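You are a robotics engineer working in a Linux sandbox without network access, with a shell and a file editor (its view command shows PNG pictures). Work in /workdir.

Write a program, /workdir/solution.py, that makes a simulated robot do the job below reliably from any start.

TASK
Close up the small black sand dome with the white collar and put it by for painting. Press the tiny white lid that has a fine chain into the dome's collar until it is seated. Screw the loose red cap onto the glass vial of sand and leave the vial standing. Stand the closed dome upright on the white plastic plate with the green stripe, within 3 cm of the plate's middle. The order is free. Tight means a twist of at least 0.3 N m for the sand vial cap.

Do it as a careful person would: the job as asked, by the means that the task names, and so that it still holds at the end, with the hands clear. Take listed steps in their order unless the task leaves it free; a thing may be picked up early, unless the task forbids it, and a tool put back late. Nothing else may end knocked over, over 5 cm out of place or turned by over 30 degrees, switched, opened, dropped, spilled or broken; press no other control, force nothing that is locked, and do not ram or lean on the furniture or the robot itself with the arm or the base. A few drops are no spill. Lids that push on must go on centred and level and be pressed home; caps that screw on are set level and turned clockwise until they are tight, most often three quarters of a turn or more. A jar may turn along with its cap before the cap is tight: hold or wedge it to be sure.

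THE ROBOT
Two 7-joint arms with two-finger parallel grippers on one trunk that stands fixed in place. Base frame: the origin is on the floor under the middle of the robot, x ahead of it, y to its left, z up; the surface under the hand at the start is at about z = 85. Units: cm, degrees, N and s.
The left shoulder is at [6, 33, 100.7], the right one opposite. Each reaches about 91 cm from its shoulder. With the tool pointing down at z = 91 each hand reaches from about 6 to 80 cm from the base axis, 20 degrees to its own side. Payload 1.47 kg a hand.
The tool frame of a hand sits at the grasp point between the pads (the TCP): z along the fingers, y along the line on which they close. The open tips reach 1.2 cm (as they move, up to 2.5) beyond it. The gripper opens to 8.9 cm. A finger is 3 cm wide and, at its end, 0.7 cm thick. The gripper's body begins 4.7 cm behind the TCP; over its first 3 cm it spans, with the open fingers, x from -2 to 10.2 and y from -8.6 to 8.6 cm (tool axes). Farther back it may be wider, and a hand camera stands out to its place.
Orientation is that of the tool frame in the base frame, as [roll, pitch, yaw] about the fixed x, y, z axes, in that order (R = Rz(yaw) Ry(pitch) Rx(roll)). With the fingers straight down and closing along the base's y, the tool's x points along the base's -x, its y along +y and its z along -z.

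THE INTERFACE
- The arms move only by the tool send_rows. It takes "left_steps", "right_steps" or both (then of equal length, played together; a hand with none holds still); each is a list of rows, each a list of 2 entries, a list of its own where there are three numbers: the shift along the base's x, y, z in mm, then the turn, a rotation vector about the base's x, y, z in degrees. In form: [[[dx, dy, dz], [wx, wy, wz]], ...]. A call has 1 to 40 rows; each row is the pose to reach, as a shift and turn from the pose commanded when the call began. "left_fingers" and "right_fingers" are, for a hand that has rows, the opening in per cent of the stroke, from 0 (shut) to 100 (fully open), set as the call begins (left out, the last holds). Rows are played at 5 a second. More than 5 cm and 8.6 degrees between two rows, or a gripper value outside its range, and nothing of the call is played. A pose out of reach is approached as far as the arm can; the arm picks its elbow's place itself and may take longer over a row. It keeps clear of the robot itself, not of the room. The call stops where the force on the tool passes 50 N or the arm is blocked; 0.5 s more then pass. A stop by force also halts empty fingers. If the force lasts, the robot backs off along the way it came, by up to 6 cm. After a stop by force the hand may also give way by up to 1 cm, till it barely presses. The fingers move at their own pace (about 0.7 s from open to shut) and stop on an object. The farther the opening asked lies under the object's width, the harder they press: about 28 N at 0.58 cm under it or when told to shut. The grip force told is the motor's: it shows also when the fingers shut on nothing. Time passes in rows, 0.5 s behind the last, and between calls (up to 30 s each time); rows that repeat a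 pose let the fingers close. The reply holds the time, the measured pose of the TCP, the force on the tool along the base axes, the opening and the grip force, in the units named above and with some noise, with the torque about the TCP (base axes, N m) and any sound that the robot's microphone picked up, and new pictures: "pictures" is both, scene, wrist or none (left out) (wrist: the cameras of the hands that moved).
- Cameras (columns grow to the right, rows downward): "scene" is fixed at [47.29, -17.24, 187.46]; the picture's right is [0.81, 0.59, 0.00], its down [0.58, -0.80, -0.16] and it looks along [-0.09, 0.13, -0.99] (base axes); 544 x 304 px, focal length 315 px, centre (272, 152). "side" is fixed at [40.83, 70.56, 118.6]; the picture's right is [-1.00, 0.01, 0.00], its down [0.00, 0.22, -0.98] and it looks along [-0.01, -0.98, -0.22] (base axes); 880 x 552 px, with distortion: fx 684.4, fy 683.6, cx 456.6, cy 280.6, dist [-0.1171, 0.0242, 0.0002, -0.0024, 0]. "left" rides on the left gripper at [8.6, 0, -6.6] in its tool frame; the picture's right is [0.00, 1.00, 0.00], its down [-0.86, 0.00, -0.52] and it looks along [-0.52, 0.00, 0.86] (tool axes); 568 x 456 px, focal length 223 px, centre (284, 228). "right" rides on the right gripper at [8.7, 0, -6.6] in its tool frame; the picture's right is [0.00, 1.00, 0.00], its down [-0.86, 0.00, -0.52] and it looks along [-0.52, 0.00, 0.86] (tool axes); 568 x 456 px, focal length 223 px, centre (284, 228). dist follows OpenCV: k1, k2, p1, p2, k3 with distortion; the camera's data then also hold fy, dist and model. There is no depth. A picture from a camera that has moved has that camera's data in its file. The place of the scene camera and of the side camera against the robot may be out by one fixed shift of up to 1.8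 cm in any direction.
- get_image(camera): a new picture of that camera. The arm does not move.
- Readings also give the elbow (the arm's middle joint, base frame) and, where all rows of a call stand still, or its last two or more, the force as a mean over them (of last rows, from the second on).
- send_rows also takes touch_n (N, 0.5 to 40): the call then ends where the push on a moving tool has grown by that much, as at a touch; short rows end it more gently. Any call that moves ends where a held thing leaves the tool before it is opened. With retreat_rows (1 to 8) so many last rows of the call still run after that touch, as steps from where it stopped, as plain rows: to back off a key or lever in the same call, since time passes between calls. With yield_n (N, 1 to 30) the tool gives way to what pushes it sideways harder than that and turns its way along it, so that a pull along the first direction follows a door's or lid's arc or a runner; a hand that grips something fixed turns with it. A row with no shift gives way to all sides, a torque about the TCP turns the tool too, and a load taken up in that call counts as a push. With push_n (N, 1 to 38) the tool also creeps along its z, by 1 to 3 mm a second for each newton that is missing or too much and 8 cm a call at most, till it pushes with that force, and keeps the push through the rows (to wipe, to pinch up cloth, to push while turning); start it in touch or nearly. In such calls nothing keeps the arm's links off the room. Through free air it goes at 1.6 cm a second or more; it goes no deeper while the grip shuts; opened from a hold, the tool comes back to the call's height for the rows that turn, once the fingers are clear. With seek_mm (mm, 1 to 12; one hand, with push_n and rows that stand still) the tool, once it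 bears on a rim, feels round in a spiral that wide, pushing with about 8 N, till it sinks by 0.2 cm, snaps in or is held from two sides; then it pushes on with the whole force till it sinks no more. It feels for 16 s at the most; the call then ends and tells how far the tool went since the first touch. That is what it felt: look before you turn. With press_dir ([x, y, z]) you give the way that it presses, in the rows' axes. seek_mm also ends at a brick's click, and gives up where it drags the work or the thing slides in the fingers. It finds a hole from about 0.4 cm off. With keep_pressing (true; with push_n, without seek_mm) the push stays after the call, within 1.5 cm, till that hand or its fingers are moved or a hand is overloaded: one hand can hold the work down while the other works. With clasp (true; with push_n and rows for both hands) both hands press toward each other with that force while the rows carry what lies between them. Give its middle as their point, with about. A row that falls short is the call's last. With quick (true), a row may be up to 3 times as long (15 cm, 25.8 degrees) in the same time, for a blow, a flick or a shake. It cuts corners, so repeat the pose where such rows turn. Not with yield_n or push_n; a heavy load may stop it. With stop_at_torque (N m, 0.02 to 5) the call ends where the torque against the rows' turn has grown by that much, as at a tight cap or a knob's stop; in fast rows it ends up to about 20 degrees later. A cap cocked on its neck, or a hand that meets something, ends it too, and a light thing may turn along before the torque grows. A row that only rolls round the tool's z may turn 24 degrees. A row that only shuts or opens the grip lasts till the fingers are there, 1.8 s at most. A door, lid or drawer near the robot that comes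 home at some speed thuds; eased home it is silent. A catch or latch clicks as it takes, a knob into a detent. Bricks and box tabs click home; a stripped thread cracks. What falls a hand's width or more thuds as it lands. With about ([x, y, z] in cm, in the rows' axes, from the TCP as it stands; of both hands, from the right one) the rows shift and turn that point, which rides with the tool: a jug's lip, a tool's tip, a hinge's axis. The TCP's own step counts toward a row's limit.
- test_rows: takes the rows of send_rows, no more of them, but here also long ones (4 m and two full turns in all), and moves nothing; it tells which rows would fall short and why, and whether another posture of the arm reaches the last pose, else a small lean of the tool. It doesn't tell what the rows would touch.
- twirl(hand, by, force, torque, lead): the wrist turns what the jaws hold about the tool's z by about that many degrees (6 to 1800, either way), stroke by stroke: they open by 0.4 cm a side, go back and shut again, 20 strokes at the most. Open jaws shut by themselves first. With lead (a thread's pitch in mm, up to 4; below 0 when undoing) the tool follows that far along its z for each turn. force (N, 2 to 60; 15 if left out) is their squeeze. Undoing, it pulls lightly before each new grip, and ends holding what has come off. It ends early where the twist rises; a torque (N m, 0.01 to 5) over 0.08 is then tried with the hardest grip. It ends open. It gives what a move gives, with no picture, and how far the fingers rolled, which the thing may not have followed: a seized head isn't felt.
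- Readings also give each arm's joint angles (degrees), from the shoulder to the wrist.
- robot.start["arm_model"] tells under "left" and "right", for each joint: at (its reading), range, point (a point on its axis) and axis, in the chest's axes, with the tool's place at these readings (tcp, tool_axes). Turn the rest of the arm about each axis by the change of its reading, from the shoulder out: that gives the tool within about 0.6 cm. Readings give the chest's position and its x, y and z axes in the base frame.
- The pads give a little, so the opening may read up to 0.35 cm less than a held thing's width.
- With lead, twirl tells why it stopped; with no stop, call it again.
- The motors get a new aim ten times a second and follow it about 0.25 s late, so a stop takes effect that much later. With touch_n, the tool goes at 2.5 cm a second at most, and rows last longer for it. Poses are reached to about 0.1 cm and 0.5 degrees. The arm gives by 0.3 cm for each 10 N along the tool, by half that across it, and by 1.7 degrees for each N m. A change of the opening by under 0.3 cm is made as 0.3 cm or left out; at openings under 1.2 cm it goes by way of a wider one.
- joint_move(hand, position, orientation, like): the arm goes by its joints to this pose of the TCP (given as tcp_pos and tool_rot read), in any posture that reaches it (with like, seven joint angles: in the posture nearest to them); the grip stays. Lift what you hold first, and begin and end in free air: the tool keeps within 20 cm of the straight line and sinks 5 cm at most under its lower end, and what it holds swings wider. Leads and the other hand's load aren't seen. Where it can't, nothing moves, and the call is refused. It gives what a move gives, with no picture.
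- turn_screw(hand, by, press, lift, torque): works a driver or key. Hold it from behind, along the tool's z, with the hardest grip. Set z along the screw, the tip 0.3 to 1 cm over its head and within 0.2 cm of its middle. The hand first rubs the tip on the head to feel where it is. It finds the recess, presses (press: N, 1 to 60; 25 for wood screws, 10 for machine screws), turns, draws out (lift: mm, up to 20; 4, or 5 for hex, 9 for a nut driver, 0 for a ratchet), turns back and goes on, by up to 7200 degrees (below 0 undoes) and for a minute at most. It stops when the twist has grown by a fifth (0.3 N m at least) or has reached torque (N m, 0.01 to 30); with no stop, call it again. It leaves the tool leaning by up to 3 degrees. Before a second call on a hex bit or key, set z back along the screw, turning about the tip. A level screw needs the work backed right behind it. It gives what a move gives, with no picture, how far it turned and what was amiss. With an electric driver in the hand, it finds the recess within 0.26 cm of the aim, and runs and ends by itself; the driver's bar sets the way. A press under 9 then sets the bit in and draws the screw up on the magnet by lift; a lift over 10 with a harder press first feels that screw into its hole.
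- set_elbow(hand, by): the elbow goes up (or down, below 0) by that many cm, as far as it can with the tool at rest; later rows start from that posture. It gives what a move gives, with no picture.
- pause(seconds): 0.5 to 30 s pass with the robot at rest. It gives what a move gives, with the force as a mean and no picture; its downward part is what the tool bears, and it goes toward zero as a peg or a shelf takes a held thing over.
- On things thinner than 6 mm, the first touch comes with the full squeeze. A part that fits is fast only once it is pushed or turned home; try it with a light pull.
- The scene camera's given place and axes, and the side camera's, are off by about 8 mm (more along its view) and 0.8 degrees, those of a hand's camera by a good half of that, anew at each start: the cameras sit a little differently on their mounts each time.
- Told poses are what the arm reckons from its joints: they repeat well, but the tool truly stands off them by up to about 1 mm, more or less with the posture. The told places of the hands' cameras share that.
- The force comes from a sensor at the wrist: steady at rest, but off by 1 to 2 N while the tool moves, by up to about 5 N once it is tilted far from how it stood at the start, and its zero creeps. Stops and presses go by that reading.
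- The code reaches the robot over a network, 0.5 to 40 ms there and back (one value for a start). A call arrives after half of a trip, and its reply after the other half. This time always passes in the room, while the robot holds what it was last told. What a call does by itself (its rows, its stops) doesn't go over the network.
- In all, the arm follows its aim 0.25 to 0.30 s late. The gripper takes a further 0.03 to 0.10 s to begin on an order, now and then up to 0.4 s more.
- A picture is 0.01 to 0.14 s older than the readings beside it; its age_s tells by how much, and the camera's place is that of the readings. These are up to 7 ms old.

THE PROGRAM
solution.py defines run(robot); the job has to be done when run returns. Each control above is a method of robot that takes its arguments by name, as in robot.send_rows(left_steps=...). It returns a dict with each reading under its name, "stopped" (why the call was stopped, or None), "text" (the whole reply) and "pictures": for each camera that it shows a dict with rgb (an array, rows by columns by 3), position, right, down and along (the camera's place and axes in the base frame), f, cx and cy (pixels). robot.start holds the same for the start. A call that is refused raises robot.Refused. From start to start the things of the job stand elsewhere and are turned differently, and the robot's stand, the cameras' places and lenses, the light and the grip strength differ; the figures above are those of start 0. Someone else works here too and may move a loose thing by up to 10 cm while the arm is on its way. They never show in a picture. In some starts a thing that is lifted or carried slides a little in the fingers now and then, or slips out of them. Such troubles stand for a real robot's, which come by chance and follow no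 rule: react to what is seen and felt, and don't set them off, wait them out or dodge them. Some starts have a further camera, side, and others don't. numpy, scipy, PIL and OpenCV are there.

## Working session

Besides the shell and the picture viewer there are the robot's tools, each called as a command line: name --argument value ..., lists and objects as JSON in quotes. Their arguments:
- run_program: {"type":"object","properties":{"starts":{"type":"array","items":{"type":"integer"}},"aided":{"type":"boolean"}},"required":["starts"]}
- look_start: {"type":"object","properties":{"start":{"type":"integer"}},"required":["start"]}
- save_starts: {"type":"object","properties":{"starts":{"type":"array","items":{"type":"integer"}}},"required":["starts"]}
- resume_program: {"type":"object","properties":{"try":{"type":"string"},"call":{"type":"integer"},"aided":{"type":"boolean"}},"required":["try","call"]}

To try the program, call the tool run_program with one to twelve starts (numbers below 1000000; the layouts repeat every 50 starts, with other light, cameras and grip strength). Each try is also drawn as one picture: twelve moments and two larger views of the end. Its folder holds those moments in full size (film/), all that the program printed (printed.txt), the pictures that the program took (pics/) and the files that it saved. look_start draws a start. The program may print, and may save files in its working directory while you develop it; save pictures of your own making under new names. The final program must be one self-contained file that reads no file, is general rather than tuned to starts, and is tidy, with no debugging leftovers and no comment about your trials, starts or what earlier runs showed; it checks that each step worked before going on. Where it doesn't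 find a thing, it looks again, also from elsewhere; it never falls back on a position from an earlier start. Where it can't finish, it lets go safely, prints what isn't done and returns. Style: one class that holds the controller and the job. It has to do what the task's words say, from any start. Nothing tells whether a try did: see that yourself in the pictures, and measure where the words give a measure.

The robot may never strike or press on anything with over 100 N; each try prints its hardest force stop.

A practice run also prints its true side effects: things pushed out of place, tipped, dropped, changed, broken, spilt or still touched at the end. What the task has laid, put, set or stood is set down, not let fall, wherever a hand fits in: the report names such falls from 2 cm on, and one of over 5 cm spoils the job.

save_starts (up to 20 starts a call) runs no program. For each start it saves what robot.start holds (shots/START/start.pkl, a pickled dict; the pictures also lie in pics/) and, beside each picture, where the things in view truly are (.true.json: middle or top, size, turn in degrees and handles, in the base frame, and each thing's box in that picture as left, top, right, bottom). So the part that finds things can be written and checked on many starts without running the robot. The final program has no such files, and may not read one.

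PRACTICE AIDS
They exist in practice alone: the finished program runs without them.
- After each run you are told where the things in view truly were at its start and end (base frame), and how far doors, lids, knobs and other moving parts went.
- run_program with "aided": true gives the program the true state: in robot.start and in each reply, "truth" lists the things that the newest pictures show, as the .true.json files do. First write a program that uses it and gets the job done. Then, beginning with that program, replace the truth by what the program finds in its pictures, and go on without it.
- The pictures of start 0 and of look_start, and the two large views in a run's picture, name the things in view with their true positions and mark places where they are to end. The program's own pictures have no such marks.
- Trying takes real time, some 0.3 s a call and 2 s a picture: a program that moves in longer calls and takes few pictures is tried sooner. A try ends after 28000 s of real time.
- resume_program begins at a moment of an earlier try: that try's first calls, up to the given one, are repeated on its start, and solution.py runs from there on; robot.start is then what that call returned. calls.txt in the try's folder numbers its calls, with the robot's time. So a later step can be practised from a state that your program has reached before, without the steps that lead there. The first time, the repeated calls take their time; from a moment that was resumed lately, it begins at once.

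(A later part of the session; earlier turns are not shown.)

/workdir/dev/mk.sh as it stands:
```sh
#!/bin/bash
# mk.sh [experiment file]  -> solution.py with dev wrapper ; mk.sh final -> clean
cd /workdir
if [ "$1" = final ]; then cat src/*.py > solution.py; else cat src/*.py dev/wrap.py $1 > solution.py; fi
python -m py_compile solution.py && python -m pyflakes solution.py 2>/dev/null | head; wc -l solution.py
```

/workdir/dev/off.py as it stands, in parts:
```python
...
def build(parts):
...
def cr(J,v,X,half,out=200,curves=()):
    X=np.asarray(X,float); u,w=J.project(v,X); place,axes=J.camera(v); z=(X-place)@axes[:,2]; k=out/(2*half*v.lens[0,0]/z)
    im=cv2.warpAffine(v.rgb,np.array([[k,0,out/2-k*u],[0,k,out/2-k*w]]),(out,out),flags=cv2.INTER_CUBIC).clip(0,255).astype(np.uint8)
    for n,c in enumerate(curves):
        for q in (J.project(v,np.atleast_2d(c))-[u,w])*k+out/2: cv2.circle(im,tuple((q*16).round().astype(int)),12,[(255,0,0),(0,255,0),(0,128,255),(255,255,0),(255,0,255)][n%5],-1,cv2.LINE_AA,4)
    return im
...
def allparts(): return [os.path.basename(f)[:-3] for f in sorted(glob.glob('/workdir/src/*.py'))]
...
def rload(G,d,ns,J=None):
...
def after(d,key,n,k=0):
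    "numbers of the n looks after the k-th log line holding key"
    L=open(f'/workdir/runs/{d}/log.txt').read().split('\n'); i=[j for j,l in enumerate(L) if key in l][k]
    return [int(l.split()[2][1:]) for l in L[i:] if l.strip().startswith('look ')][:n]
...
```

```bash
cd /workdir; cat dev/wrap.py dev/lg.sh dev/ed.py dev/off.py; dev/mk.sh
```

```text
# ======== dev wrapper ========
import sys, pickle, time, traceback, functools, os
np.set_printoptions(precision=2, suppress=True, linewidth=220)
LOG = open('log.txt', 'w')
def log(*a):
    LOG.write(" ".join(map(str, a)) + "\n"); LOG.flush()
def brief(v):
    if isinstance(v, SimpleNamespace): return f'<v{getattr(v,"n","")}>'
    if isinstance(v, np.ndarray): return str(v.round(2)).replace('\n','') if v.size < 13 else f'<{v.shape}>'
    if isinstance(v, (list, tuple)): return '(' + ','.join(brief(x) for x in v[:4]) + (')' if len(v) < 5 else '..)') if len(v) < 15 else f'<{len(v)}>'
    if isinstance(v, (float, np.floating)): return f'{v:.2f}'
    return getattr(v, '__name__', str(v))[:60]
class Spy:
    KEEP = ('sand dome', 'sand vial', 'sand vial cap', 'chained dome lid', 'lid chain toggle', 'styrene plate')
    def __init__(s, robot):
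        s.r = robot; s.start = robot.start; s.Refused = robot.Refused; s.calls = 0; s.q = [0]; s.t = 0; s.T = {}; s.note(robot.start)
    def note(s, r):
        s.now = {t['name']: t for t in r.get('truth') or [] if t['name'] in s.KEEP and 'centre' in t}; s.T.update(s.now)
    def __getattr__(s, n):
        def call(**k):
            r = getattr(s.r, n)(**k); s.calls += 1
            if r.get('truth'): s.note(r)
            if n in ('set_elbow', 'joint_move'): log('      ', n, np.round(s.q).astype(int), np.round(r[k['hand'] + '_joint angles']).astype(int), r[k['hand'] + '_elbow'], r['clock'] - s.t)
            if 'clock' in r and n == 'send_rows': s.t = r['clock']; s.q = r[('left' if 'left_steps' in k else 'right') + '_joint angles']
            if r.get('heard'): log('      HEARD', r['heard'])
            if r.get('stopped') and 'as was asked' not in r['stopped']: log('      STOP', s.calls, r['stopped'][:150])
            return r
        return call
def truth(J, *names):
    return ' '.join(f"[{n.split()[-1]} {t['centre']}" + ''.join(f' {k}={t[k]}' for k in ('tilt', 'axis') if k in t) + ']' for n, t in J.robot.now.items() if not names or n.split()[-1] in names)
DEPTH = [0]
def traced(name):
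    f = getattr(Job, name)
    @functools.wraps(f)
    def g(self, *a, **k):
        t = time.process_time(); quiet = name in QUIET
        if not quiet: log('  ' * DEPTH[0] + f'>{name}{brief(a)} #{self.robot.calls} t={self.state["clock"]:.0f}')
        DEPTH[0] += 1
        try: r = f(self, *a, **k)
        except Exception as e:
            log('  ' * DEPTH[0] + f'!{name} {e!r} #{self.robot.calls}'); raise
        finally: DEPTH[0] -= 1
        if quiet or r is not None: log('  ' * DEPTH[0] + f'<{name}{brief(a) if quiet else ""} = {brief(r)} ({time.process_time() - t:.1f}s)')
        return r
    setattr(Job, name, g)
QUIET = 'find choose has_chain shows'.split()
SKIP = 'note round_about grasps twist find_collar insist run spot fit calibrate bar_judge span Setback line follow upright carry spare_reach route lid_grasps pose gap aim_here move shift fingers holds reaches inward straighten park look take_in free_pixels camera project plane flatten grain match_table sweep fuse cell map_room skin leeway clearance travel likeness section band oblong sample outline judge climb candidates scan'.split()
for _n, _f in list(vars(Job).items()):
    if not _n.startswith('_') and _n not in SKIP and type(_f).__name__ == 'function': traced(_n)
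_look = Job.look
def look(self, hand):
    p = self.robot.get_image(camera=hand)['pictures'][hand]; v = self.take_in(hand, p); v.n = self.robot.calls
    pickle.dump((p, self.robot.now, {k: x for k, x in self.state.items() if k not in ('pictures', 'truth')}, hand, dict(self.mount), self.table), open(f'v{v.n}.pkl', 'wb'))
    log('  ' * DEPTH[0] + f'look {hand[0]} v{v.n}', brief(np.concatenate(self.aim[hand]).round(1)), truth(self, *SHOW))
    return v
Job.look = look
_move = Job.follow
def move(self, hand, *a, **k):
    try: r = _move(self, hand, *a, **k); return r
    finally:
        S = self.state
        if VERBOSE or sys.exc_info()[0] or k.keys() & {'touch_n', 'stop_at_torque'} or sys._getframe(1).f_code.co_name == 'feel_in' or sys._getframe(2).f_code.co_name == 'tighten' or np.linalg.norm(S[hand + '_contact_force']) > 6:
            log('  ' * DEPTH[0] + f'mv {hand[0]} #{self.robot.calls}', S[hand + '_tcp_pos'], brief(self.aim[hand][1].round()), 'F', S[hand + '_contact_force'], 'Tz', S[hand + '_ft_torque'][2], 'g', S[hand + '_finger_gap'], S[hand + '_finger_force'], 'stop' if S['stopped'] else '', np.round(S[hand + '_joint angles']).astype(int) if VERBOSE or sys.exc_info()[0] else '', brief(a[0][-1].round(1)) if sys.exc_info()[0] else '', S['text'][:200] if sys.exc_info()[0] else '')
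Job.follow = move
import builtins
def print(*a):
    log('PRINT', *a)
    if not str(a[0]).startswith('Setback'): builtins.print(*a)
_climb = Job.climb
def climb(self, *a, **k):
    r = _climb(self, *a, **k)
    if sys._getframe(1).f_code.co_name in CLIMBS or sys._getframe(2).f_code.co_name in CLIMBS: log('  ' * DEPTH[0] + 'climb', brief(r))
    return r
Job.climb = climb
CLIMBS = ('confirm', 'xx', 'examine_cap', 'find_held_lid', 'find_collar', 'watch')
VERBOSE = False; SHOW = ()
def run(robot):
    J = Job(Spy(robot))
    try: main(J)
    except Exception: log(traceback.format_exc()); print(traceback.format_exc().splitlines()[-1][:150])
    state = {k: v for k, v in vars(J).items() if k in ('mount', 'table', 'relief', 'places', 'aim')}
    pickle.dump(state, open('state.pkl', 'wb'))
_holds = Job.holds
def holds(self, hand, name):
    r = _holds(self, hand, name); log('  ' * DEPTH[0] + 'holds', name, r, self.gap(hand), self.state[hand + '_finger_force']); return r
Job.holds = holds
def main(J): J.run()
def restore(J, d):
    vars(J).update({k: v for k, v in pickle.load(open(f'/workdir/runs/{d}/state.pkl', 'rb')).items() if k != 'aim'}); J.map_room()
def zf(J, h='left'):
    S = J.state; return f"{np.array(S[h + '_tcp_pos'])} F{np.array(S.get(h + '_mean force', S[h + '_contact_force']))} g{S[h + '_finger_gap']}"
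#!/bin/bash
# compact log view: lg.sh rundir [from-pattern]
awk -v p="${2:-.}" '$0~p{f=1} f' /workdir/runs/$1/log.txt | grep -v "look \|<find(\|>inspect\|<inspect\|>locate\|set_elbow\|joint_move\|>survey\|^left_\|>let_go\|has_chain\|>confirm\|>side_grasp\|<side_grasp\|>find_\|>watch\|<watch\|<pick\|<take\|>lid_on\|>examine_cap\|the torque grew" | sed 's/  */ /g; s/\[ /[/g; s/ 0\. 0\. \]/]/g; s/ ([0-9.]*s)$//' | cut -c1-${3:-130}
def sub(f,a,b):
    f='/workdir/'+f; s=open(f).read(); assert s.count(a)==1,(f,s.count(a),a); open(f,'w').write(s.replace(a,b))
def rep(f,name,new):
    "replace the method `name` (with decorator) by new text"
    import re
    f='/workdir/'+f; s=open(f).read()
    m=re.search(r'(    @staticmethod\n)?    def '+name+r'\(.*?(?=^    (def |@|# ----)|\Z)',s,re.S|re.M); assert m,name
    open(f,'w').write(s[:m.start()]+(new.strip('\n')+'\n\n' if new else '')+s[m.end():])
"offline harness: a Job without a robot"
import sys,glob,pickle,time; sys.path.insert(0,'/workdir/dev')
from view import sheet,load
def build(parts):
    src=''
    for p in parts:
        src+=open(f'/workdir/src/{p}.py').read()
        if p=='0_head' and '1_arms' not in parts: src+='''class Job:
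    def __init__(self,robot):
        self.robot=robot; self.state=robot.start; self.views={h:[] for h in SIDE}; self.matches={h:[] for h in SIDE}; self.mount={h:np.zeros(6) for h in SIDE}; self.table=85.; self.random=np.random.default_rng(0)
    def pose(self,hand): return np.array(self.state[hand+'_tcp_pos'],float),Rotation.from_euler('xyz',self.state[hand+'_tool_rot'],degrees=True).as_matrix()
    def gap(self,hand): return self.state[hand+'_finger_gap']
'''
    open('/tmp/built.py','w').write(src); g={}; exec(compile(src,'/tmp/built.py','exec'),g); return g
class R: pass
def job(G,d):
    r=R(); r.start=pickle.load(open(d+'/start.pkl','rb')); r.Refused=Exception; J=G['Job'](r); J.dir=d; J.V={}
    return J
def feed(J,names):
    out=[]
    for n in names:
        p,t,L=load(J.dir,n); h='right' if n[0] in 'rcv' else 'left'; J.state=L; J.V[n]=J.take_in(h,p); out.append(J.V[n])
    return out
STARTS=[0,1,3,5,12,14,17,26]
import numpy as np,cv2
def prep(G,s,d='027'):
    J=job(G,f'/workdir/runs/{d}_start{s}'); J.mount,J.table=pickle.load(open(J.dir+'/mount.pkl','rb')); J.T=pickle.load(open(J.dir+'/T.pkl','rb'))
    J.relief=np.zeros(J.cell(G['AREA'][1]),np.float32); J.known=J.relief>0
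    return J
def show(J):
    im=cv2.applyColorMap((np.sqrt(np.clip(J.relief/16,0,1))*255).astype(np.uint8),cv2.COLORMAP_TURBO)[...,::-1].copy(); im[~J.known]=128
    return im[::-1,::-1].copy()
def cr(J,v,X,half,out=200,curves=()):
    X=np.asarray(X,float); u,w=J.project(v,X); place,axes=J.camera(v); z=(X-place)@axes[:,2]; k=out/(2*half*v.lens[0,0]/z)
    im=cv2.warpAffine(v.rgb,np.array([[k,0,out/2-k*u],[0,k,out/2-k*w]]),(out,out),flags=cv2.INTER_CUBIC).clip(0,255).astype(np.uint8)
    for n,c in enumerate(curves):
        for q in (J.project(v,np.atleast_2d(c))-[u,w])*k+out/2: cv2.circle(im,tuple((q*16).round().astype(int)),12,[(255,0,0),(0,255,0),(0,128,255),(255,255,0),(255,0,255)][n%5],-1,cv2.LINE_AA,4)
    return im
def rims(J,G,shape,pose):
    from view import circ
    a=G['heading'](pose[3],pose[4]); return [np.vstack([circ(pose[:3]+a*h,a,r,24) for h,r in shape])]
np.set_printoptions(precision=2,suppress=True,linewidth=200)
import os
def allparts(): return [os.path.basename(f)[:-3] for f in sorted(glob.glob('/workdir/src/*.py'))]
class RR:
    Refused=Exception
def rload(G,d,ns,J=None):
    V=[]
    for n in ns:
        p,T,S,h,mount,table=pickle.load(open(f'/workdir/runs/{d}/v{n}.pkl','rb'))
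        if J is None:
            r=RR(); r.start=S; J=G['Job'](r)
            st=f'/workdir/runs/{d}/state.pkl'
            if os.path.exists(st):
                st=pickle.load(open(st,'rb')); J.mount,J.table,J.relief,J.places=st['mount'],st['table'],st['relief'],st['places']
            else: J.mount,J.table=mount,table
        J.state=S; v=J.take_in(h,p); v.T=T; v.n=n; v.S=S; V.append(v)
    return J,V
def vnums(d): return sorted(int(os.path.basename(f)[1:-4]) for f in glob.glob(f'/workdir/runs/{d}/v*.pkl'))
def after(d,key,n,k=0):
    "numbers of the n looks after the k-th log line holding key"
    L=open(f'/workdir/runs/{d}/log.txt').read().split('\n'); i=[j for j,l in enumerate(L) if key in l][k]
    return [int(l.split()[2][1:]) for l in L[i:] if l.strip().startswith('look ')][:n]
def watches(d):
    "[(view numbers [A,B,left], collar, earlier?)] of each watch call in a log"
    import re
    L=open(f'/workdir/runs/{d}/log.txt').read(); out=[]
    for m in re.finditer(r'>watch\(.*\)\),\[(.*?)\](.*?)\) #.*\n(?:.*\n)*?\s*<watch = \(<v(\d+)>,<v(\d+)>,<v(\d+)>',L):
        out.append(([int(m[k]) for k in (3,4,5)],np.array(m[1].split(),float),bool(m[2])))
    return out
def rewatch(G,d,W,earlier=None):
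    J,V=rload(G,d,W[0]); collar=W[1]
    for k,v in enumerate(V):
        v.free=J.free_pixels(v,1)
        if W[2]: v.drift=earlier[k].drift
        else:
            f,v.merit=J.climb(J.judge([v],G['COLLAR'],'white'),np.append(collar,[0,0]),np.array([.15,.15,.15,0,0]),[.2,.2,.2,0,0]); v.drift=collar-f[:3]
        v.told=v.told[0]+v.drift,v.told[1]
    return J,V,collar
1287 solution.py
```

run_program --starts '[0,1,2,5,11,13,14,22]' --aided true

```text
start 0: the program ran to its end; ended at 665 s after 283 calls; force stops 0; side effects: none; picture: runs/042_start0/film.png
truly, at the start (base frame, cm): sand dome middle [36.9, 5.0, 87.2], turned -89.0 degrees; sand vial middle [33.6, -18.5, 88.3], turned 174.0 degrees; styrene plate middle [45.9, -35.5, 85.2], turned 99.0 degrees; sand vial cap middle [51.0, -23.0, 85.5], turned -90.0 degrees; brass wire offcut middle [56.0, -3.5, 85.2], turned -88.0 degrees; fine paint brush middle [59.9, -27.3, 85.3], turned 82.0 degrees; pin vice middle [56.7, -15.3, 85.4], turned 84.0 degrees; soft dusting brush middle [64.5, -29.0, 85.5], turned 96.0 degrees; sanding block middle [61.0, -45.0, 86.5], turned -82.0 degrees; engine black jar lid middle [70.0, -18.0, 88.8], turned -90.0 degrees; ruled memo pad middle [64.7, 13.5, 85.2], turned -128.0 degrees
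truly, at the end (base frame, cm): sand dome middle [46.0, -35.4, 87.5], turned -103.0 degrees; sand vial middle [33.4, -18.4, 88.3], turned 173.0 degrees; styrene plate middle [45.9, -35.5, 85.2], turned 99.0 degrees; chained dome lid middle [46.0, -35.4, 89.5], turned -100.0 degrees; lid chain toggle middle [45.9, -35.6, 86.8], turned to 86.8 degrees (shut 0.0, open 110.0); sand vial cap middle [33.4, -18.4, 91.4], turned -101.0 degrees; needle file middle [56.7, 33.5, 85.1], turned -86.0 degrees; sanding block middle [61.0, -45.0, 86.5], turned -82.0 degrees; fine paint brush middle [59.9, -27.3, 85.3], turned 82.0 degrees; silicone lid mould middle [63.0, 35.0, 86.6], turned -90.0 degrees; part-a bottle cap middle [71.5, 45.0, 95.8], turned -80.0 degrees; soft dusting brush middle [64.5, -29.0, 85.5], turned 96.0 degrees; pin vice middle [56.7, -15.3, 85.4], turned 84.0 degrees; mixing cup middle [61.0, 62.5, 87.4], turned -90.0 degrees
truly, parts that move: lid chain toggle turns from 0 (shut) to 110 (open) degrees: -9.2 at the start, -10.3 to 105.7 on the way, 86.8 at the end; parts box lid turns from 0 (shut) to 105 (open) degrees: -0 at the start, -0 to -0 on the way, -0 at the end; smokebox door turns from 0 (shut) to 100 (open) degrees: 0 at the start, 0 to 0 on the way, 0 at the end; locomotive bell turns from 0 (shut) to 50 (open) degrees: 0 at the start, 0 to 0 on the way, 0 at the end; leading wheels turns from 0 (shut) to 360 (open) degrees: -0 at the start, -0 to -0 on the way, -0 at the end; first lid chain link turns from 0 (shut) to 110 (open) degrees: -45.7 at the start, -45.7 to -44.6 on the way, -44.6 at the end
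All done.

start 1: the simulator could not run this start; take another

start 2: the simulator could not run this start; take another

start 5: the program ran to its end; ended at 1103 s after 459 calls; force stops 0; side effects: none; picture: runs/042_start5/film.png
truly, at the start (base frame, cm): sand dome middle [57.2, -5.8, 87.2], turned 63.0 degrees; sand vial middle [51.2, -13.2, 88.3], turned -29.0 degrees; styrene plate middle [44.3, -27.5, 85.2], turned -175.0 degrees; sand vial cap middle [56.0, -23.0, 85.5], turned -90.0 degrees; pin vice middle [61.7, -15.3, 85.4], turned 84.0 degrees; fine paint brush middle [64.9, -27.4, 85.3], turned 82.0 degrees
truly, at the end (base frame, cm): sand dome middle [44.3, -27.6, 87.5], turned 40.0 degrees; sand vial middle [51.1, -13.3, 88.3], turned -29.0 degrees; styrene plate middle [44.3, -27.5, 85.2], turned -175.0 degrees; chained dome lid middle [44.3, -27.5, 89.6], turned 7.0 degrees; sand vial cap middle [51.1, -13.3, 91.4], turned -71.0 degrees; needle file middle [61.7, 33.5, 85.1], turned -86.0 degrees; lid blank middle [63.0, 44.0, 85.5], turned -90.0 degrees; lid blank middle [64.5, 48.5, 85.5], turned -90.0 degrees; sanding block middle [66.0, -45.0, 86.5], turned -82.0 degrees; raw lid casting middle [63.0, 53.5, 85.7], turned -90.0 degrees; fine paint brush middle [64.9, -27.4, 85.3], turned 82.0 degrees
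truly, parts that move: lid chain toggle turns from 0 (shut) to 110 (open) degrees: -9.2 at the start, -86 to 62.3 on the way, -7.8 at the end; smokebox door turns from 0 (shut) to 100 (open) degrees: 0 at the start, 0 to 0 on the way, 0 at the end; leading wheels turns from 0 (shut) to 360 (open) degrees: -0 at the start, -0 to -0 on the way, -0 at the end; parts box lid turns from 0 (shut) to 105 (open) degrees: -0 at the start, -0 to -0 on the way, -0 at the end; second lid chain link turns from 0 (shut) to 110 (open) degrees: -0 at the start, -0.5 to 1.6 on the way, 0.1 at the end; first lid chain link turns from 0 (shut) to 110 (open) degrees: -51.4 at the start, -56.7 to -51.4 on the way, -51.8 at the end
Not done: the dome is not closed.

start 11: the simulator could not run this start; take another

start 13: the simulator could not run this start; take another

start 14: the simulator could not run this start; take another

start 22: the simulator could not run this start; take another
```

```bash
cd /workdir; ls -d runs/042*; for d in runs/042*; do echo $d; ls $d | head -8 | tr '\n' ' '; tail -2 $d/log.txt 2>/dev/null| cut -c1-200; done; free -m; df -h /workdir | tail -1; dmesg 2>/dev/null | tail -3
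```

```text
runs/042_start0
runs/042_start1
runs/042_start11
runs/042_start13
runs/042_start14
runs/042_start2
runs/042_start22
runs/042_start5
runs/042_start0
calls.txt film film.png log.txt pics printed.txt solution.py state.pkl <stand_clear = True (0.0s)
PRINT All done.
runs/042_start1
log.txt pics printed.txt solution.py v101.pkl v103.pkl v105.pkl v107.pkl         look l v227 [ 41.1  15.9  97.1 170.    0.    0. ] [dome [55.9, 11.8, 87.2] tilt=0] [vial [49.5, -14.3, 88.3] tilt=0] [plate [42.0, 5.5, 85.2] tilt=0] [lid [43.9, 15.3, 85.7] tilt=75] [toggle [
        look l v229 [ 42.3  13.   97.1 235.    0.    0. ] [dome [55.9, 11.8, 87.2] tilt=0] [vial [49.5, -14.3, 88.3] tilt=0] [plate [42.0, 5.5, 85.2] tilt=0] [lid [43.9, 15.3, 85.7] tilt=75] [toggle [
runs/042_start11
log.txt pics printed.txt solution.py v11.pkl v118.pkl v121.pkl v124.pkl     climb ([ 47.41  -8.15  91.44 118.79  -0.91],0.59)
  <examine_cap = [47.4  -8.15 91.43 63.8  -1.33] (81.5s)
runs/042_start13
log.txt pics printed.txt solution.py v10.pkl v109.pkl v111.pkl v113.pkl     holds cap True 2.88 28.0
    mv r #199 [38.97, -17.66, 93.48] [-304.    0.    0.] F [-2.3, -1.8, -0.5] Tz 0.03 g 2.88 28.1    
runs/042_start14
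log.txt pics printed.txt solution.py v100.pkl v102.pkl v104.pkl v106.pkl       look l v223 [ 32.  -16.8  97.  130.    0.    0. ] [dome [31.0, 0.9, 87.2] tilt=0] [vial [33.9, -19.1, 88.3] tilt=0] [plate [36.2, -12.1, 85.2] tilt=0] [cap [33.9, -19.1, 91.4] tilt=0] [lid [31.0
      look l v225 [ 31.4 -20.6  97.  210.    0.    0. ] [dome [31.0, 0.9, 87.2] tilt=0] [vial [33.9, -19.1, 88.3] tilt=0] [plate [36.2, -12.1, 85.2] tilt=0] [cap [33.9, -19.1, 91.4] tilt=0] [lid [31.0
runs/042_start2
log.txt pics printed.txt solution.py v11.pkl v122.pkl v124.pkl v126.pkl       look l v206 [ 46.4  -2.5  97.1 130.    0.    0. ] [dome [37.3, 6.4, 87.2] tilt=0] [vial [48.3, -4.7, 88.3] tilt=0] [plate [46.0, -32.0, 85.2] tilt=0] [cap [48.3, -4.7, 91.4] tilt=0] [lid [37.3, 
      look l v208 [ 45.7  -6.3  97.1 210.    0.    0. ] [dome [37.3, 6.4, 87.2] tilt=0] [vial [48.3, -4.7, 88.3] tilt=0] [plate [46.0, -32.0, 85.2] tilt=0] [cap [48.3, -4.7, 91.4] tilt=0] [lid [37.3, 
runs/042_start22
log.txt pics printed.txt solution.py v11.pkl v114.pkl v116.pkl v118.pkl       look l v212 [ 41.1 -19.4  97.  130.    0.    0. ] [dome [37.1, 1.2, 87.5] tilt=0] [vial [43.0, -21.8, 88.3] tilt=0] [plate [36.9, 1.2, 85.2] tilt=0] [cap [51.0, -23.0, 85.5] tilt=0] [lid [37.1, 
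      look l v214 [ 40.5 -23.2  97.  210.    0.    0. ] [dome [37.1, 1.2, 87.5] tilt=0] [vial [43.0, -21.8, 88.3] tilt=0] [plate [36.9, 1.2, 85.2] tilt=0] [cap [51.0, -23.0, 85.5] tilt=0] [lid [37.1, 
runs/042_start5
calls.txt film film.png log.txt pics printed.txt solution.py state.pkl <stand_clear = True (0.0s)
PRINT Not done: the dome is not closed.
               total        used        free      shared  buff/cache   available
Mem:            3984         360        3180          13         671        3624
Swap:              0           0           0
/dev/vda        252G  5.3G   76G   7% /
```

```bash
cd /workdir; grep -n "PRINT\|^>[cp]\|HEARD" runs/042_start5/log.txt | cut -c1-150
```

```text
21:>close_dome() #24 t=63
80:PRINT Setback: stopped in row 15 (left hand): the held thing left the tool; the commanded pose is now the measured one
85:>close_dome() #64 t=185
128:PRINT Setback: something is in the way of the lid
132:>close_dome() #98 t=274
238:>close_dome() #181 t=460
265:PRINT Setback: the fingers missed the lid
269:>close_dome() #203 t=513
303:PRINT Setback: stopped in row 5 (left hand): the held thing left the tool; the commanded pose is now the measured one
307:>close_dome() #222 t=554
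334:PRINT Setback: the fingers missed the lid
338:>close_dome() #242 t=600
365:PRINT Setback: the fingers missed the lid
369:>close_dome() #261 t=641
396:PRINT Setback: the fingers missed the lid
400:>close_dome() #281 t=687
427:PRINT Setback: the fingers missed the lid
431:>close_dome() #300 t=729
458:PRINT Setback: the fingers missed the lid
462:>cap_vial() #320 t=779
557:>cap_vial() #402 t=966
568:>put_dome_by() #408 t=978
613:>put_dome_by() #443 t=1066
634:PRINT Not done: the dome is not closed.
```

```bash
cd /workdir; for s in 0 1 2 11 13 14 22; do echo "== $s $(stat -c %y runs/042_start$s/log.txt | cut -c12-19) $(cat runs/042_start$s/printed.txt | head -3)"; grep -n "PRINT\|^>[cp]\|HEARD\|>make_way" runs/042_start$s/log.txt | cut -c1-120; done
```

```text
== 0 11:27:12 All done.
21:>close_dome() #24 t=63
132:>close_dome() #111 t=281
156:      HEARD snap
160:>close_dome() #135 t=340
172:>cap_vial() #143 t=357
263:>cap_vial() #224 t=524
274:>put_dome_by() #230 t=536
321:>put_dome_by() #267 t=626
342:PRINT All done.
== 1 11:11:45 
23:>close_dome() #26 t=65
231:PRINT Setback: the bar does not go through the collar
241:>close_dome() #206 t=437
== 2 11:12:00 
24:>close_dome() #27 t=65
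106:>close_dome() #90 t=242
136:      HEARD snap
140:>close_dome() #120 t=316
152:>cap_vial() #128 t=332
239:>cap_vial() #202 t=486
== 11 11:25:14 
23:>close_dome() #26 t=63
101:>close_dome() #85 t=235
131:      HEARD snap
135:>close_dome() #115 t=295
151:>cap_vial() #127 t=314
190:PRINT Setback: stopped in row 19 (right hand): the held thing left the tool; the commanded pose is now the measured 
195:>cap_vial() #149 t=364
235:PRINT Setback: stopped in row 18 (right hand): the held thing left the tool; the commanded pose is now the measured 
239:      HEARD thud
241:>cap_vial() #174 t=427
== 13 11:12:04 
20:>close_dome() #23 t=61
94:>close_dome() #79 t=232
122:      HEARD snap
126:>close_dome() #107 t=301
138:>cap_vial() #115 t=317
152:  >make_way() #122 t=331
280:>cap_vial() #147 t=402
== 14 11:14:56 
21:>close_dome() #24 t=63
131:>close_dome() #111 t=278
147:      HEARD snap
151:>close_dome() #131 t=328
164:>cap_vial() #140 t=345
254:>cap_vial() #219 t=509
== 22 11:12:00 
23:>close_dome() #26 t=64
99:>close_dome() #84 t=237
127:      HEARD snap
131:>close_dome() #112 t=306
143:>cap_vial() #120 t=322
156:  >make_way() #126 t=334
280:PRINT Setback: the dome has been moved
284:>cap_vial() #146 t=390
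297:  >make_way() #153 t=406
421:PRINT Setback: the dome has been moved
425:>cap_vial() #173 t=463
438:  >make_way() #180 t=478
567:>cap_vial() #206 t=554
```

```bash
cd /workdir; dev/lg.sh 042_start5 close_dome 150 | head -220
```

```text
>close_dome() #24 t=63
 <locate = [55.94 3.2 89.37]
 <shows([55.94 3.2 89.37],white) = False
 <locate = [51.15 -13.28 84.92]
 >take(left,lid) #47 t=134
 <locate = [73.45 16.4 86.07 85.99 76. ]
 >pick(left,lid,[73.45 16.4 86.07 85.99 76. ]) #55 t=154
 <choose(left,1.96,grasps) = ([73.16 17.56 87.87],[104. -62. 0.],28.99)
 mv l #57 [73.14, 17.6, 88.29] [104. -62. 0.] F [1.7, 2.4, 3.1] Tz -0.25 g 1.96 0.1 
 mv l #58 [73.16, 17.58, 87.88] [104. -62. 0.] F [1.8, 2.1, 3.9] Tz -0.25 g 1.96 0.1 stop 
 holds lid True 1.41 18.2
 >thread_lid([55.94 3.2 89.37]) #61 t=177
 <choose(right,0,<88>) = ([46.11 -0.23 93.08],[-195 0 -55],0.00)
 <choose(right,0,<24>) = ([52.25 -6.53 93.08],[-145 0 -55],0.00)
 STOP 62 stopped in row 15 (left hand): the held thing left the tool; the commanded pose is now the measured one
 mv l #62 [66.35, 12.41, 97.39] [149. -11. -4.] F [0.5, 1.3, -0.2] Tz -0.02 g 1.18 0.0 stop [18 23 2 88 -3 56 -9] [56.3 4.7 96.3 280. 12.7 -17.9] cloc
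 !thread_lid Setback('stopped in row 15 (left hand): the held thing left the tool; the commanded pose is now the measured one') #62
 !close_dome Setback('stopped in row 15 (left hand): the held thing left the tool; the commanded pose is now the measured one') #62
PRINT Setback: stopped in row 15 (left hand): the held thing left the tool; the commanded pose is now the measured one
>recover() #62 t=181
 holds lid False 1.18 0.0
>close_dome() #64 t=185
 <locate = [55.93 3.2 89.36]
 <shows([55.93 3.2 89.36],white) = False
 <locate = [51.13 -13.29 84.89]
 >take(left,lid) #78 t=214
 <locate = [61.1 16.88 85.63 67.05 76. ]
 >pick(left,lid,[61.1 16.88 85.63 67.05 76. ]) #94 t=251
 <choose(left,1.96,grasps) = ([61.37 18.04 87.43],[77. -62. 0.],13.95)
 mv l #96 [61.33, 18.06, 87.88] [77. -62. 0.] F [0.9, 1.0, 3.6] Tz -0.05 g 1.96 0.1 stop 
 !pick Setback('something is in the way of the lid') #96
 !take Setback('something is in the way of the lid') #96
 !close_dome Setback('something is in the way of the lid') #96
PRINT Setback: something is in the way of the lid
>recover() #96 t=270
>close_dome() #98 t=274
 <locate = [55.93 3.21 89.35]
 <shows([55.93 3.21 89.35],white) = False
 <locate = [51.15 -13.28 84.85]
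 >take(left,lid) #112 t=301
 <locate = [61.09 16.86 85.61 66.84 76. ]
 >pick(left,lid,[61.09 16.86 85.61 66.84 76. ]) #120 t=315
 <choose(left,1.96,grasps) = ([61.17 18.05 87.41],[86. -62. 0.],16.67)
 mv l #123 [61.18, 18.01, 87.89] [86. -62. 0.] F [0.9, 1.5, 3.2] Tz -0.07 g 1.89 0.0 
 mv l #124 [61.18, 18.1, 87.84] [86. -62. 0.] F [0.8, 2.1, 3.1] Tz -0.07 g 1.89 0.0 stop 
 holds lid True 1.44 16.8
 >thread_lid([55.93 3.21 89.35]) #127 t=341
 <choose(right,0,<88>) = ([46.11 -0.22 93.07],[-195 0 -55],0.00)
 <choose(right,0,<24>) = ([53.11 -6.8 93.07],[-140 0 -55],0.17)
 climb ([55.94 3.28 89.21],0.62)
 climb ([55.84 3.26 89.19],0.63)
 climb ([55.95 3.17 89.27],0.69)
 <find_bar = ([56.05 3.27 91.49],[0.93 -0.19 -0.31],0.30)
 >tug([56.18 5.06 93.87],[55.93 3.21 89.35]) #139 t=385
 climb ([56.02 3.43 89.14],0.34)
 climb ([56.02 3.45 89.13],0.51)
 climb ([56. 3.46 89.12],0.56)
 climb ([55.97 3.31 89.24],0.53)
 climb ([56. 3.42 89.15],0.52)
 climb ([55.99 3.35 89.2],0.52)
 climb ([55.99 3.37 89.19],0.54)
 climb ([55.99 3.39 89.17],0.54)
 climb ([55.96 3.37 89.19],0.57)
 climb ([55.98 3.38 89.18],0.55)
 <tug = False
 climb ([55.96 3.32 89.22],0.62)
 climb ([55.87 3.26 89.24],0.63)
 climb ([55.94 3.19 89.27],0.69)
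 <find_bar = ([55.98 3.07 91.16],[-0.87 0.2 -0.46],0.31)
 >tug([56.14 5.2 93.87],[55.93 3.21 89.35]) #166 t=434
 climb ([55.75 3.38 89.11],0.50)
 climb ([56. 3.12 89.34],0.61)
 climb ([56. 3.07 89.54],0.55)
 <tug = True
 >stand_lid((<v176>,<v174>,<v177>),[55.93 3.21 89.35]) #177 t=449
 climb ([55.75 3.35 89.37],0.32)
 climb ([55.76 3.13 91.26 118.09 -15.08],0.48)
 mv l #179 [55.78, 5.95, 91.39] [280. 27. -14.] F [0.6, 1.2, 2.1] Tz 0.02 g 1.41 14.6 stop 
<close_dome = False
>close_dome() #181 t=460
 <locate = [55.76 3.34 89.48]
 <shows([55.76 3.34 89.48],white) = True
 <lid_on_dome = [55.79 3.33 90.08 -95.42 0. ]
 >centre_lid([55.76 3.34 89.48],[55.79 3.33 90.08 -95.42 0. ]) #195 t=487
 >pick(left,lid,[55.79 3.33 90.08 -95.42 0. ]) #195 t=487
 <choose(left,1.96,grasps) = ([55.79 3.33 92.2 ],[218. -0. 0.],0.35)
 mv l #199 [55.82, 3.33, 92.57] [218. -0. 0.] F [0.2, 1.0, -0.6] Tz 0.01 g 1.96 0.2 
 mv l #200 [55.85, 3.33, 92.18] [218. -0. 0.] F [0.0, 0.7, -0.7] Tz 0.01 g 1.96 0.0 
 holds lid False 1.26 1.4
 !pick Setback('the fingers missed the lid') #201
 !centre_lid Setback('the fingers missed the lid') #201
 !close_dome Setback('the fingers missed the lid') #201
PRINT Setback: the fingers missed the lid
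>recover() #201 t=508
>close_dome() #203 t=513
 <locate = [55.74 3.36 89.46]
 <shows([55.74 3.36 89.46],white) = True
 <lid_on_dome = [55.8 3.31 90.09 326.82 0. ]
 >centre_lid([55.74 3.36 89.46],[55.8 3.31 90.09 326.82 0. ]) #215 t=534
 >pick(left,lid,[55.8 3.31 90.09 326.82 0. ]) #215 t=534
 <choose(left,1.96,grasps) = ([55.8 3.31 92.22],[83. -0. 0.],0.34)
 mv l #218 [55.8, 3.32, 92.65] [83. -0. 0.] F [0.3, 0.7, -0.8] Tz 0.01 g 1.96 0.0 
 mv l #219 [55.81, 3.28, 92.24] [83. -0. 0.] F [0.2, 0.5, -1.0] Tz 0.02 g 1.96 0.1 
 STOP 220 stopped in row 5 (left hand): the held thing left the tool; the commanded pose is now the measured one
 mv l #220 [55.75, 3.34, 92.28] [83. 0. -0.] F [0.2, 0.9, -0.8] Tz 0.02 g 1.29 2.7 stop [-123 -26 148 94 15 64 -76] [55.8 3.3 92.2 83. -0. 0. ] clock:
 !pick Setback('stopped in row 5 (left hand): the held thing left the tool; the commanded pose is now the measured one') #220
 !centre_lid Setback('stopped in row 5 (left hand): the held thing left the tool; the commanded pose is now the measured one') #220
 !close_dome Setback('stopped in row 5 (left hand): the held thing left the tool; the commanded pose is now the measured one') #220
PRINT Setback: stopped in row 5 (left hand): the held thing left the tool; the commanded pose is now the measured one
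>recover() #220 t=550
>close_dome() #222 t=554
 <locate = [55.68 3.41 89.43]
 <shows([55.68 3.41 89.43],white) = True
 <lid_on_dome = [55.74 3.34 90.06 337.43 0. ]
 >centre_lid([55.68 3.41 89.43],[55.74 3.34 90.06 337.43 0. ]) #234 t=575
 >pick(left,lid,[55.74 3.34 90.06 337.43 0. ]) #234 t=575
 <choose(left,1.96,grasps) = ([55.74 3.34 92.18],[77. -0. 0.],0.37)
 mv l #238 [55.74, 3.33, 92.54] [77. -0. 0.] F [0.2, 1.1, -0.5] Tz 0.02 g 1.96 0.1 
 mv l #239 [55.74, 3.34, 92.23] [77. -0. 0.] F [0.4, 1.0, -0.8] Tz 0.02 g 1.96 0.2 
 holds lid False 1.29 2.2
 !pick Setback('the fingers missed the lid') #240
 !centre_lid Setback('the fingers missed the lid') #240
 !close_dome Setback('the fingers missed the lid') #240
PRINT Setback: the fingers missed the lid
>recover() #240 t=596
>close_dome() #242 t=600
 <locate = [55.69 3.44 89.41]
 <shows([55.69 3.44 89.41],white) = True
 <lid_on_dome = [55.76 3.38 90. 346.22 0. ]
 >centre_lid([55.69 3.44 89.41],[55.76 3.38 90. 346.22 0. ]) #254 t=620
 >pick(left,lid,[55.76 3.38 90. 346.22 0. ]) #254 t=620
 <choose(left,1.96,grasps) = ([55.76 3.38 92.12],[224. -0. 0.],0.37)
 mv l #257 [55.76, 3.38, 92.46] [224. -0. 0.] F [0.3, 0.9, -0.4] Tz 0.01 g 1.92 0.1 
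 mv l #258 [55.71, 3.36, 92.09] [224. -0. 0.] F [0.3, 1.0, -0.7] Tz 0.02 g 1.92 0.1 
 holds lid False 1.29 1.2
 !pick Setback('the fingers missed the lid') #259
 !centre_lid Setback('the fingers missed the lid') #259
 !close_dome Setback('the fingers missed the lid') #259
PRINT Setback: the fingers missed the lid
>recover() #259 t=636
>close_dome() #261 t=641
 <locate = [55.66 3.46 89.34]
 <shows([55.66 3.46 89.34],white) = True
 <lid_on_dome = [55.7 3.48 89.94 119.48 0. ]
 >centre_lid([55.66 3.46 89.34],[55.7 3.48 89.94 119.48 0. ]) #273 t=662
 >pick(left,lid,[55.7 3.48 89.94 119.48 0. ]) #273 t=662
 <choose(left,1.96,grasps) = ([55.7 3.48 92.07],[230. -0. 0.],0.47)
 mv l #277 [55.73, 3.47, 92.44] [230. -0. 0.] F [0.4, 0.9, -0.7] Tz 0.02 g 1.92 0.0 
 mv l #278 [55.72, 3.45, 92.01] [230. -0. 0.] F [0.1, 0.9, -0.4] Tz 0.01 g 1.92 0.1 
 holds lid False 1.26 0.4
 !pick Setback('the fingers missed the lid') #279
 !centre_lid Setback('the fingers missed the lid') #279
 !close_dome Setback('the fingers missed the lid') #279
PRINT Setback: the fingers missed the lid
>recover() #279 t=683
>close_dome() #281 t=687
 <locate = [55.69 3.45 89.35]
 <shows([55.69 3.45 89.35],white) = True
 <lid_on_dome = [55.73 3.46 89.96 15.63 0. ]
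 >centre_lid([55.69 3.45 89.35],[55.73 3.46 89.96 15.63 0. ]) #293 t=708
 >pick(left,lid,[55.73 3.46 89.96 15.63 0. ]) #293 t=708
 <choose(left,1.96,grasps) = ([55.73 3.46 92.08],[71. -0. 0.],0.52)
 mv l #296 [55.73, 3.52, 92.5] [71. -0. 0.] F [0.5, 0.9, -0.4] Tz 0.01 g 1.96 0.1 
 mv l #297 [55.77, 3.51, 92.04] [71. -0. 0.] F [0.3, 0.9, -0.6] Tz 0.0 g 1.96 0.1 
 holds lid False 1.15 0.0
 !pick Setback('the fingers missed the lid') #298
 !centre_lid Setback('the fingers missed the lid') #298
 !close_dome Setback('the fingers missed the lid') #298
PRINT Setback: the fingers missed the lid
>recover() #298 t=724
>close_dome() #300 t=729
 <locate = [55.7 3.44 89.37]
 <shows([55.7 3.44 89.37],white) = True
 <lid_on_dome = [55.73 3.48 89.96 206.61 0. ]
 >centre_lid([55.7 3.44 89.37],[55.73 3.48 89.96 206.61 0. ]) #312 t=752
 >pick(left,lid,[55.73 3.48 89.96 206.61 0. ]) #312 t=752
 <choose(left,1.96,grasps) = ([55.73 3.48 92.08],[44. -0. 0.],0.53)
 mv l #316 [55.7, 3.46, 92.52] [44. -0. 0.] F [0.5, 0.9, -1.0] Tz 0.0 g 1.92 0.1 
 mv l #317 [55.72, 3.48, 92.16] [44. -0. 0.] F [0.6, 0.9, -0.6] Tz 0.01 g 1.92 0.0 
 holds lid False 1.18 0.0
 !pick Setback('the fingers missed the lid') #318
 !centre_lid Setback('the fingers missed the lid') #318
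 !close_dome Setback('the fingers missed the lid') #318
PRINT Setback: the fingers missed the lid
>recover() #318 t=774
>cap_vial() #320 t=779
 <locate = [51.15 -13.29 84.91]
 <shows([51.15 -13.29 92.01],red) = False
 <choose(left,4.50,<21>) = ([50.71 -11.81 88.92],[106.59 -75. 0. ],1.11)
 >take(right,cap) #329 t=794
 <locate = [55.94 -23.07 85.57]
 >pick(right,cap,[55.94 -23.07 85.57]) #340 t=824
 <choose(right,4.06,grasps) = ([55.94 -23.07 87.62],[-170. -0. 0.],0.01)
 mv r #343 [55.96, -23.04, 87.97] [-170. -0. 0.] F [0.2, 0.0, -0.1] Tz 0.01 g 4.07 0.1 
 mv r #344 [55.99, -23.05, 87.67] [-170. -0. 0.] F [-0.3, 0.0, 0.2] Tz 0.01 g 4.07 0.0 
 holds cap True 2.89 17.0
 >hold_vial([51.15 -13.29 84.91],[50.71 -11.81 88.92],[106.59 -75. 0. ]) #348 t=844
 climb ([51.16 -13.34 84.82],0.26)
 climb ([51.15 -13.29 84.91],-0.15)
 mv l #351 [50.69, -11.79, 88.96] [107. -75. 0.] F [2.5, 3.5, 2.3] Tz -0.44 g 4.48 0.0 
 holds vial True 2.77 28.0
 >set_cap([51.15 -13.29 84.91],[-253.41]) #353 t=857
 mv r #356 [50.63, -13.47, 94.25] [-253. -0. -0.] F [-0.2, -0.3, 1.0] Tz 0.0 g 2.89 16.5 stop 
 >feel_in(right,[51.16 -13.34 94.25],0.20) #356 t=868
 mv r #357 [51.11, -13.37, 94.04] [-253. -0. -0.] F [-0.2, -0.2, 0.3] Tz 0.0 g 2.89 16.9 
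 mv r #358 [51.11, -13.32, 93.81] [-253. -0. -0.] F [0.1, 0.1, 0.7] Tz 0.01 g 2.89 16.4 stop 
 climb ([51.08 -13.36 91.71 -26.39 3.75],0.56)
 climb ([51.08 -13.35 91.71 88.82 -1.23],0.56)
 climb ([51.08 -13.35 91.7 133.75 -3.51],0.56)
 <examine_cap = [51.08 -13.35 91.7 133.75 -3.51]
 >tighten([51.08 -13.35 91.7 133.75 -3.51],-213.41,-293.41) #366 t=885
 mv r #367 [51.08, -13.39, 95.73] [-213. 0. 0.] F [0.1, 0.2, 0.2] Tz 0.0 g 3.85 0.0 
 mv r #368 [51.07, -13.41, 93.75] [-213. 0. 0.] F [0.4, 0.0, 0.3] Tz 0.0 g 3.81 0.1 
 holds cap True 2.92 27.5
 mv r #370 [51.08, -13.37, 93.69] [-293. 0. 0.] F [0.4, 0.5, 0.4] Tz 0.02 g 2.92 27.6 
 mv r #372 [51.06, -13.39, 93.64] [-213. 0. 0.] F [0.5, 0.1, 0.4] Tz 0.0 g 3.85 0.0 
 holds cap True 2.92 28.0
 mv r #374 [51.11, -13.34, 93.56] [-293. 0. 0.] F [0.6, 0.8, 0.5] Tz 0.01 g 2.92 28.8 
 mv r #376 [51.11, -13.37, 93.6] [-213. 0. 0.] F [0.1, 0.2, 0.0] Tz 0.0 g 3.85 0.0 
 holds cap True 2.92 28.0
```

```bash
cd /workdir; grep -n "look " runs/042_start5/log.txt | awk -F'look ' '{print $2}' | grep -o "^[lr] v[0-9]*\|\[dome[^]]*\][^]]*\]\|\[lid[^]]*\][^]]*\]\|\[toggle[^]]*\][^]]*\]" | tr '\n' ' ' | sed 's/\([lr] v\)/\n\1/g' | awk 'NR>22' | awk '{k=$0; sub(/^[lr] v[0-9]* /,"",k); if(k!=p) print; p=k}' | cut -c1-170 | head -50
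```

```text
l v49 [dome [55.9, 3.3, 87.2] tilt=0] [toggle [71.9, 15.4, 85.6] axis=[0.19, 0.98, 0.06] [lid [73.6, 16.3, 86.0] tilt=76] 
l v51 [dome [55.9, 3.3, 87.2] tilt=0] [lid [73.6, 16.3, 86.0] tilt=76] [toggle [71.9, 15.4, 85.6] axis=[0.19, 0.98, 0.06] 
l v66 [dome [55.9, 3.3, 87.2] tilt=0] [lid [61.1, 16.8, 85.7] tilt=75] 
l v70 [dome [55.9, 3.3, 87.2] tilt=0] [toggle [60.9, 16.2, 85.2] axis=[-0.14, -0.36, 0.92] [lid [61.1, 16.8, 85.7] tilt=75] 
l v72 [dome [55.9, 3.3, 87.2] tilt=0] [lid [61.1, 16.8, 85.7] tilt=75] 
l v80 [dome [55.9, 3.3, 87.2] tilt=0] [lid [61.1, 16.8, 85.7] tilt=75] [toggle [60.9, 16.2, 85.2] axis=[-0.14, -0.36, 0.92] 
l v84 [dome [55.9, 3.3, 87.2] tilt=0] [lid [61.1, 16.8, 85.7] tilt=75] 
l v90 [dome [55.9, 3.3, 87.2] tilt=0] [lid [61.1, 16.8, 85.7] tilt=75] [toggle [60.9, 16.2, 85.2] axis=[-0.14, -0.36, 0.92] 
l v100 [dome [55.9, 3.3, 87.2] tilt=0] [lid [61.1, 16.8, 85.7] tilt=75] 
l v104 [dome [55.9, 3.3, 87.2] tilt=0] [toggle [60.9, 16.2, 85.2] axis=[-0.14, -0.36, 0.92] [lid [61.1, 16.8, 85.7] tilt=75] 
l v106 [dome [55.9, 3.3, 87.2] tilt=0] [lid [61.1, 16.8, 85.7] tilt=75] 
l v114 [dome [55.9, 3.3, 87.2] tilt=0] [lid [61.1, 16.8, 85.7] tilt=75] [toggle [60.9, 16.2, 85.2] axis=[-0.14, -0.36, 0.92] 
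l v120 [dome [55.9, 3.3, 87.2] tilt=0] [lid [61.1, 16.8, 85.7] tilt=75] 
r v134 [dome [55.9, 3.3, 87.2] tilt=0] [lid [56.0, 3.2, 94.3] tilt=7] [toggle [56.0, 3.3, 91.6] axis=[0.08, 0.87, -0.48] 
r v136 [dome [55.9, 3.3, 87.2] tilt=0] [lid [56.0, 3.2, 94.3] tilt=7] [toggle [56.0, 3.3, 91.6] axis=[0.07, 0.88, -0.47] 
l v137 [dome [55.9, 3.3, 87.2] tilt=0] [lid [56.0, 3.2, 94.3] tilt=7] [toggle [56.0, 3.3, 91.6] axis=[0.08, 0.88, -0.47] 
r v141 [dome [55.9, 3.3, 87.2] tilt=0] [lid [55.8, 3.1, 90.9] tilt=7] [toggle [56.2, 2.9, 89.6] axis=[0.29, 0.61, 0.74] 
r v143 [dome [55.9, 3.3, 87.2] tilt=0] [lid [55.8, 3.1, 91.5] tilt=7] [toggle [56.2, 2.8, 89.6] axis=[0.31, 0.59, 0.75] 
r v145 [dome [55.9, 3.3, 87.2] tilt=0] [lid [55.8, 3.2, 91.6] tilt=7] [toggle [56.1, 2.8, 89.6] axis=[0.28, 0.45, 0.85] 
r v147 [dome [55.9, 3.3, 87.2] tilt=0] [lid [55.8, 3.2, 91.8] tilt=7] [toggle [56.1, 2.7, 89.6] axis=[0.02, -0.33, 0.94] 
r v149 [dome [55.9, 3.3, 87.2] tilt=0] [lid [55.8, 3.2, 91.9] tilt=7] [toggle [56.0, 2.8, 89.6] axis=[-0.04, -0.47, 0.88] 
r v151 [dome [55.9, 3.3, 87.2] tilt=0] [lid [55.8, 3.1, 92.0] tilt=7] [toggle [55.9, 3.0, 89.6] axis=[-0.39, -0.86, 0.33] 
r v153 [dome [55.9, 3.3, 87.2] tilt=0] [lid [55.8, 3.1, 92.2] tilt=7] [toggle [55.9, 3.2, 89.6] axis=[0.04, -0.71, -0.7] 
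r v155 [dome [55.9, 3.3, 87.2] tilt=0] [lid [55.8, 3.1, 92.3] tilt=7] [toggle [55.8, 3.2, 89.6] axis=[0.54, -0.53, -0.65] 
r v157 [dome [55.9, 3.3, 87.2] tilt=0] [lid [55.8, 3.1, 92.5] tilt=7] [toggle [55.8, 3.1, 89.7] axis=[0.72, -0.48, -0.49] 
r v159 [dome [55.9, 3.3, 87.2] tilt=0] [lid [55.9, 3.1, 92.7] tilt=7] [toggle [56.0, 3.1, 89.9] axis=[0.8, -0.47, -0.38] 
r v161 [dome [55.9, 3.3, 87.2] tilt=0] [lid [55.9, 3.1, 94.0] tilt=7] [toggle [56.0, 3.1, 91.2] axis=[0.82, -0.49, -0.29] 
r v163 [dome [55.9, 3.3, 87.2] tilt=0] [lid [55.9, 3.1, 94.0] tilt=7] [toggle [56.1, 3.2, 91.2] axis=[0.84, -0.51, -0.19] 
l v164 [dome [55.9, 3.3, 87.2] tilt=0] [lid [55.9, 3.1, 94.0] tilt=7] [toggle [56.0, 3.2, 91.2] axis=[0.83, -0.51, -0.23] 
r v168 [dome [55.9, 3.3, 87.2] tilt=0] [lid [55.8, 3.3, 90.9] tilt=7] 
r v170 [dome [55.9, 3.3, 87.3] tilt=5] [lid [55.8, 3.3, 91.4] tilt=7] 
r v172 [dome [55.9, 3.3, 87.4] tilt=5] [lid [55.8, 3.3, 91.6] tilt=7] 
r v174 [dome [55.8, 3.5, 87.2] tilt=0] [lid [55.8, 3.3, 91.0] tilt=7] 
l v186 [dome [55.7, 3.4, 87.2] tilt=0] [lid [55.8, 3.4, 89.7] tilt=35] 
l v206 [dome [55.7, 3.5, 87.2] tilt=0] [lid [55.8, 3.4, 89.7] tilt=27] 
l v225 [dome [55.7, 3.5, 87.2] tilt=0] [lid [55.8, 3.4, 89.6] tilt=25] 
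l v245 [dome [55.7, 3.5, 87.2] tilt=0] [lid [55.8, 3.5, 89.5] tilt=16] 
l v264 [dome [55.7, 3.5, 87.2] tilt=0] [lid [55.7, 3.5, 89.3] tilt=0] 
r v445 [dome [44.3, -27.6, 87.5] tilt=1] [lid [44.3, -27.5, 89.6] tilt=1] 
```

```bash
cd /workdir/dev; cat > t.py <<'E'
from off import *
G=build(allparts()); d='042_start5'
ims=[]
for key,k in (('>close_dome',3),('>close_dome',4),('>close_dome',9)):
    ns=after(d,key,4,k); J,V=rload(G,d,ns)
    for v in V: ims.append(cr(J,v,[55.75,3.35,89.6],2.5,240))
from PIL import Image
Image.fromarray(np.vstack([np.hstack(ims[i:i+4]) for i in range(0,len(ims),4)])).save('/tmp/a.png')
E
python t.py
```

```text
(no output)
```

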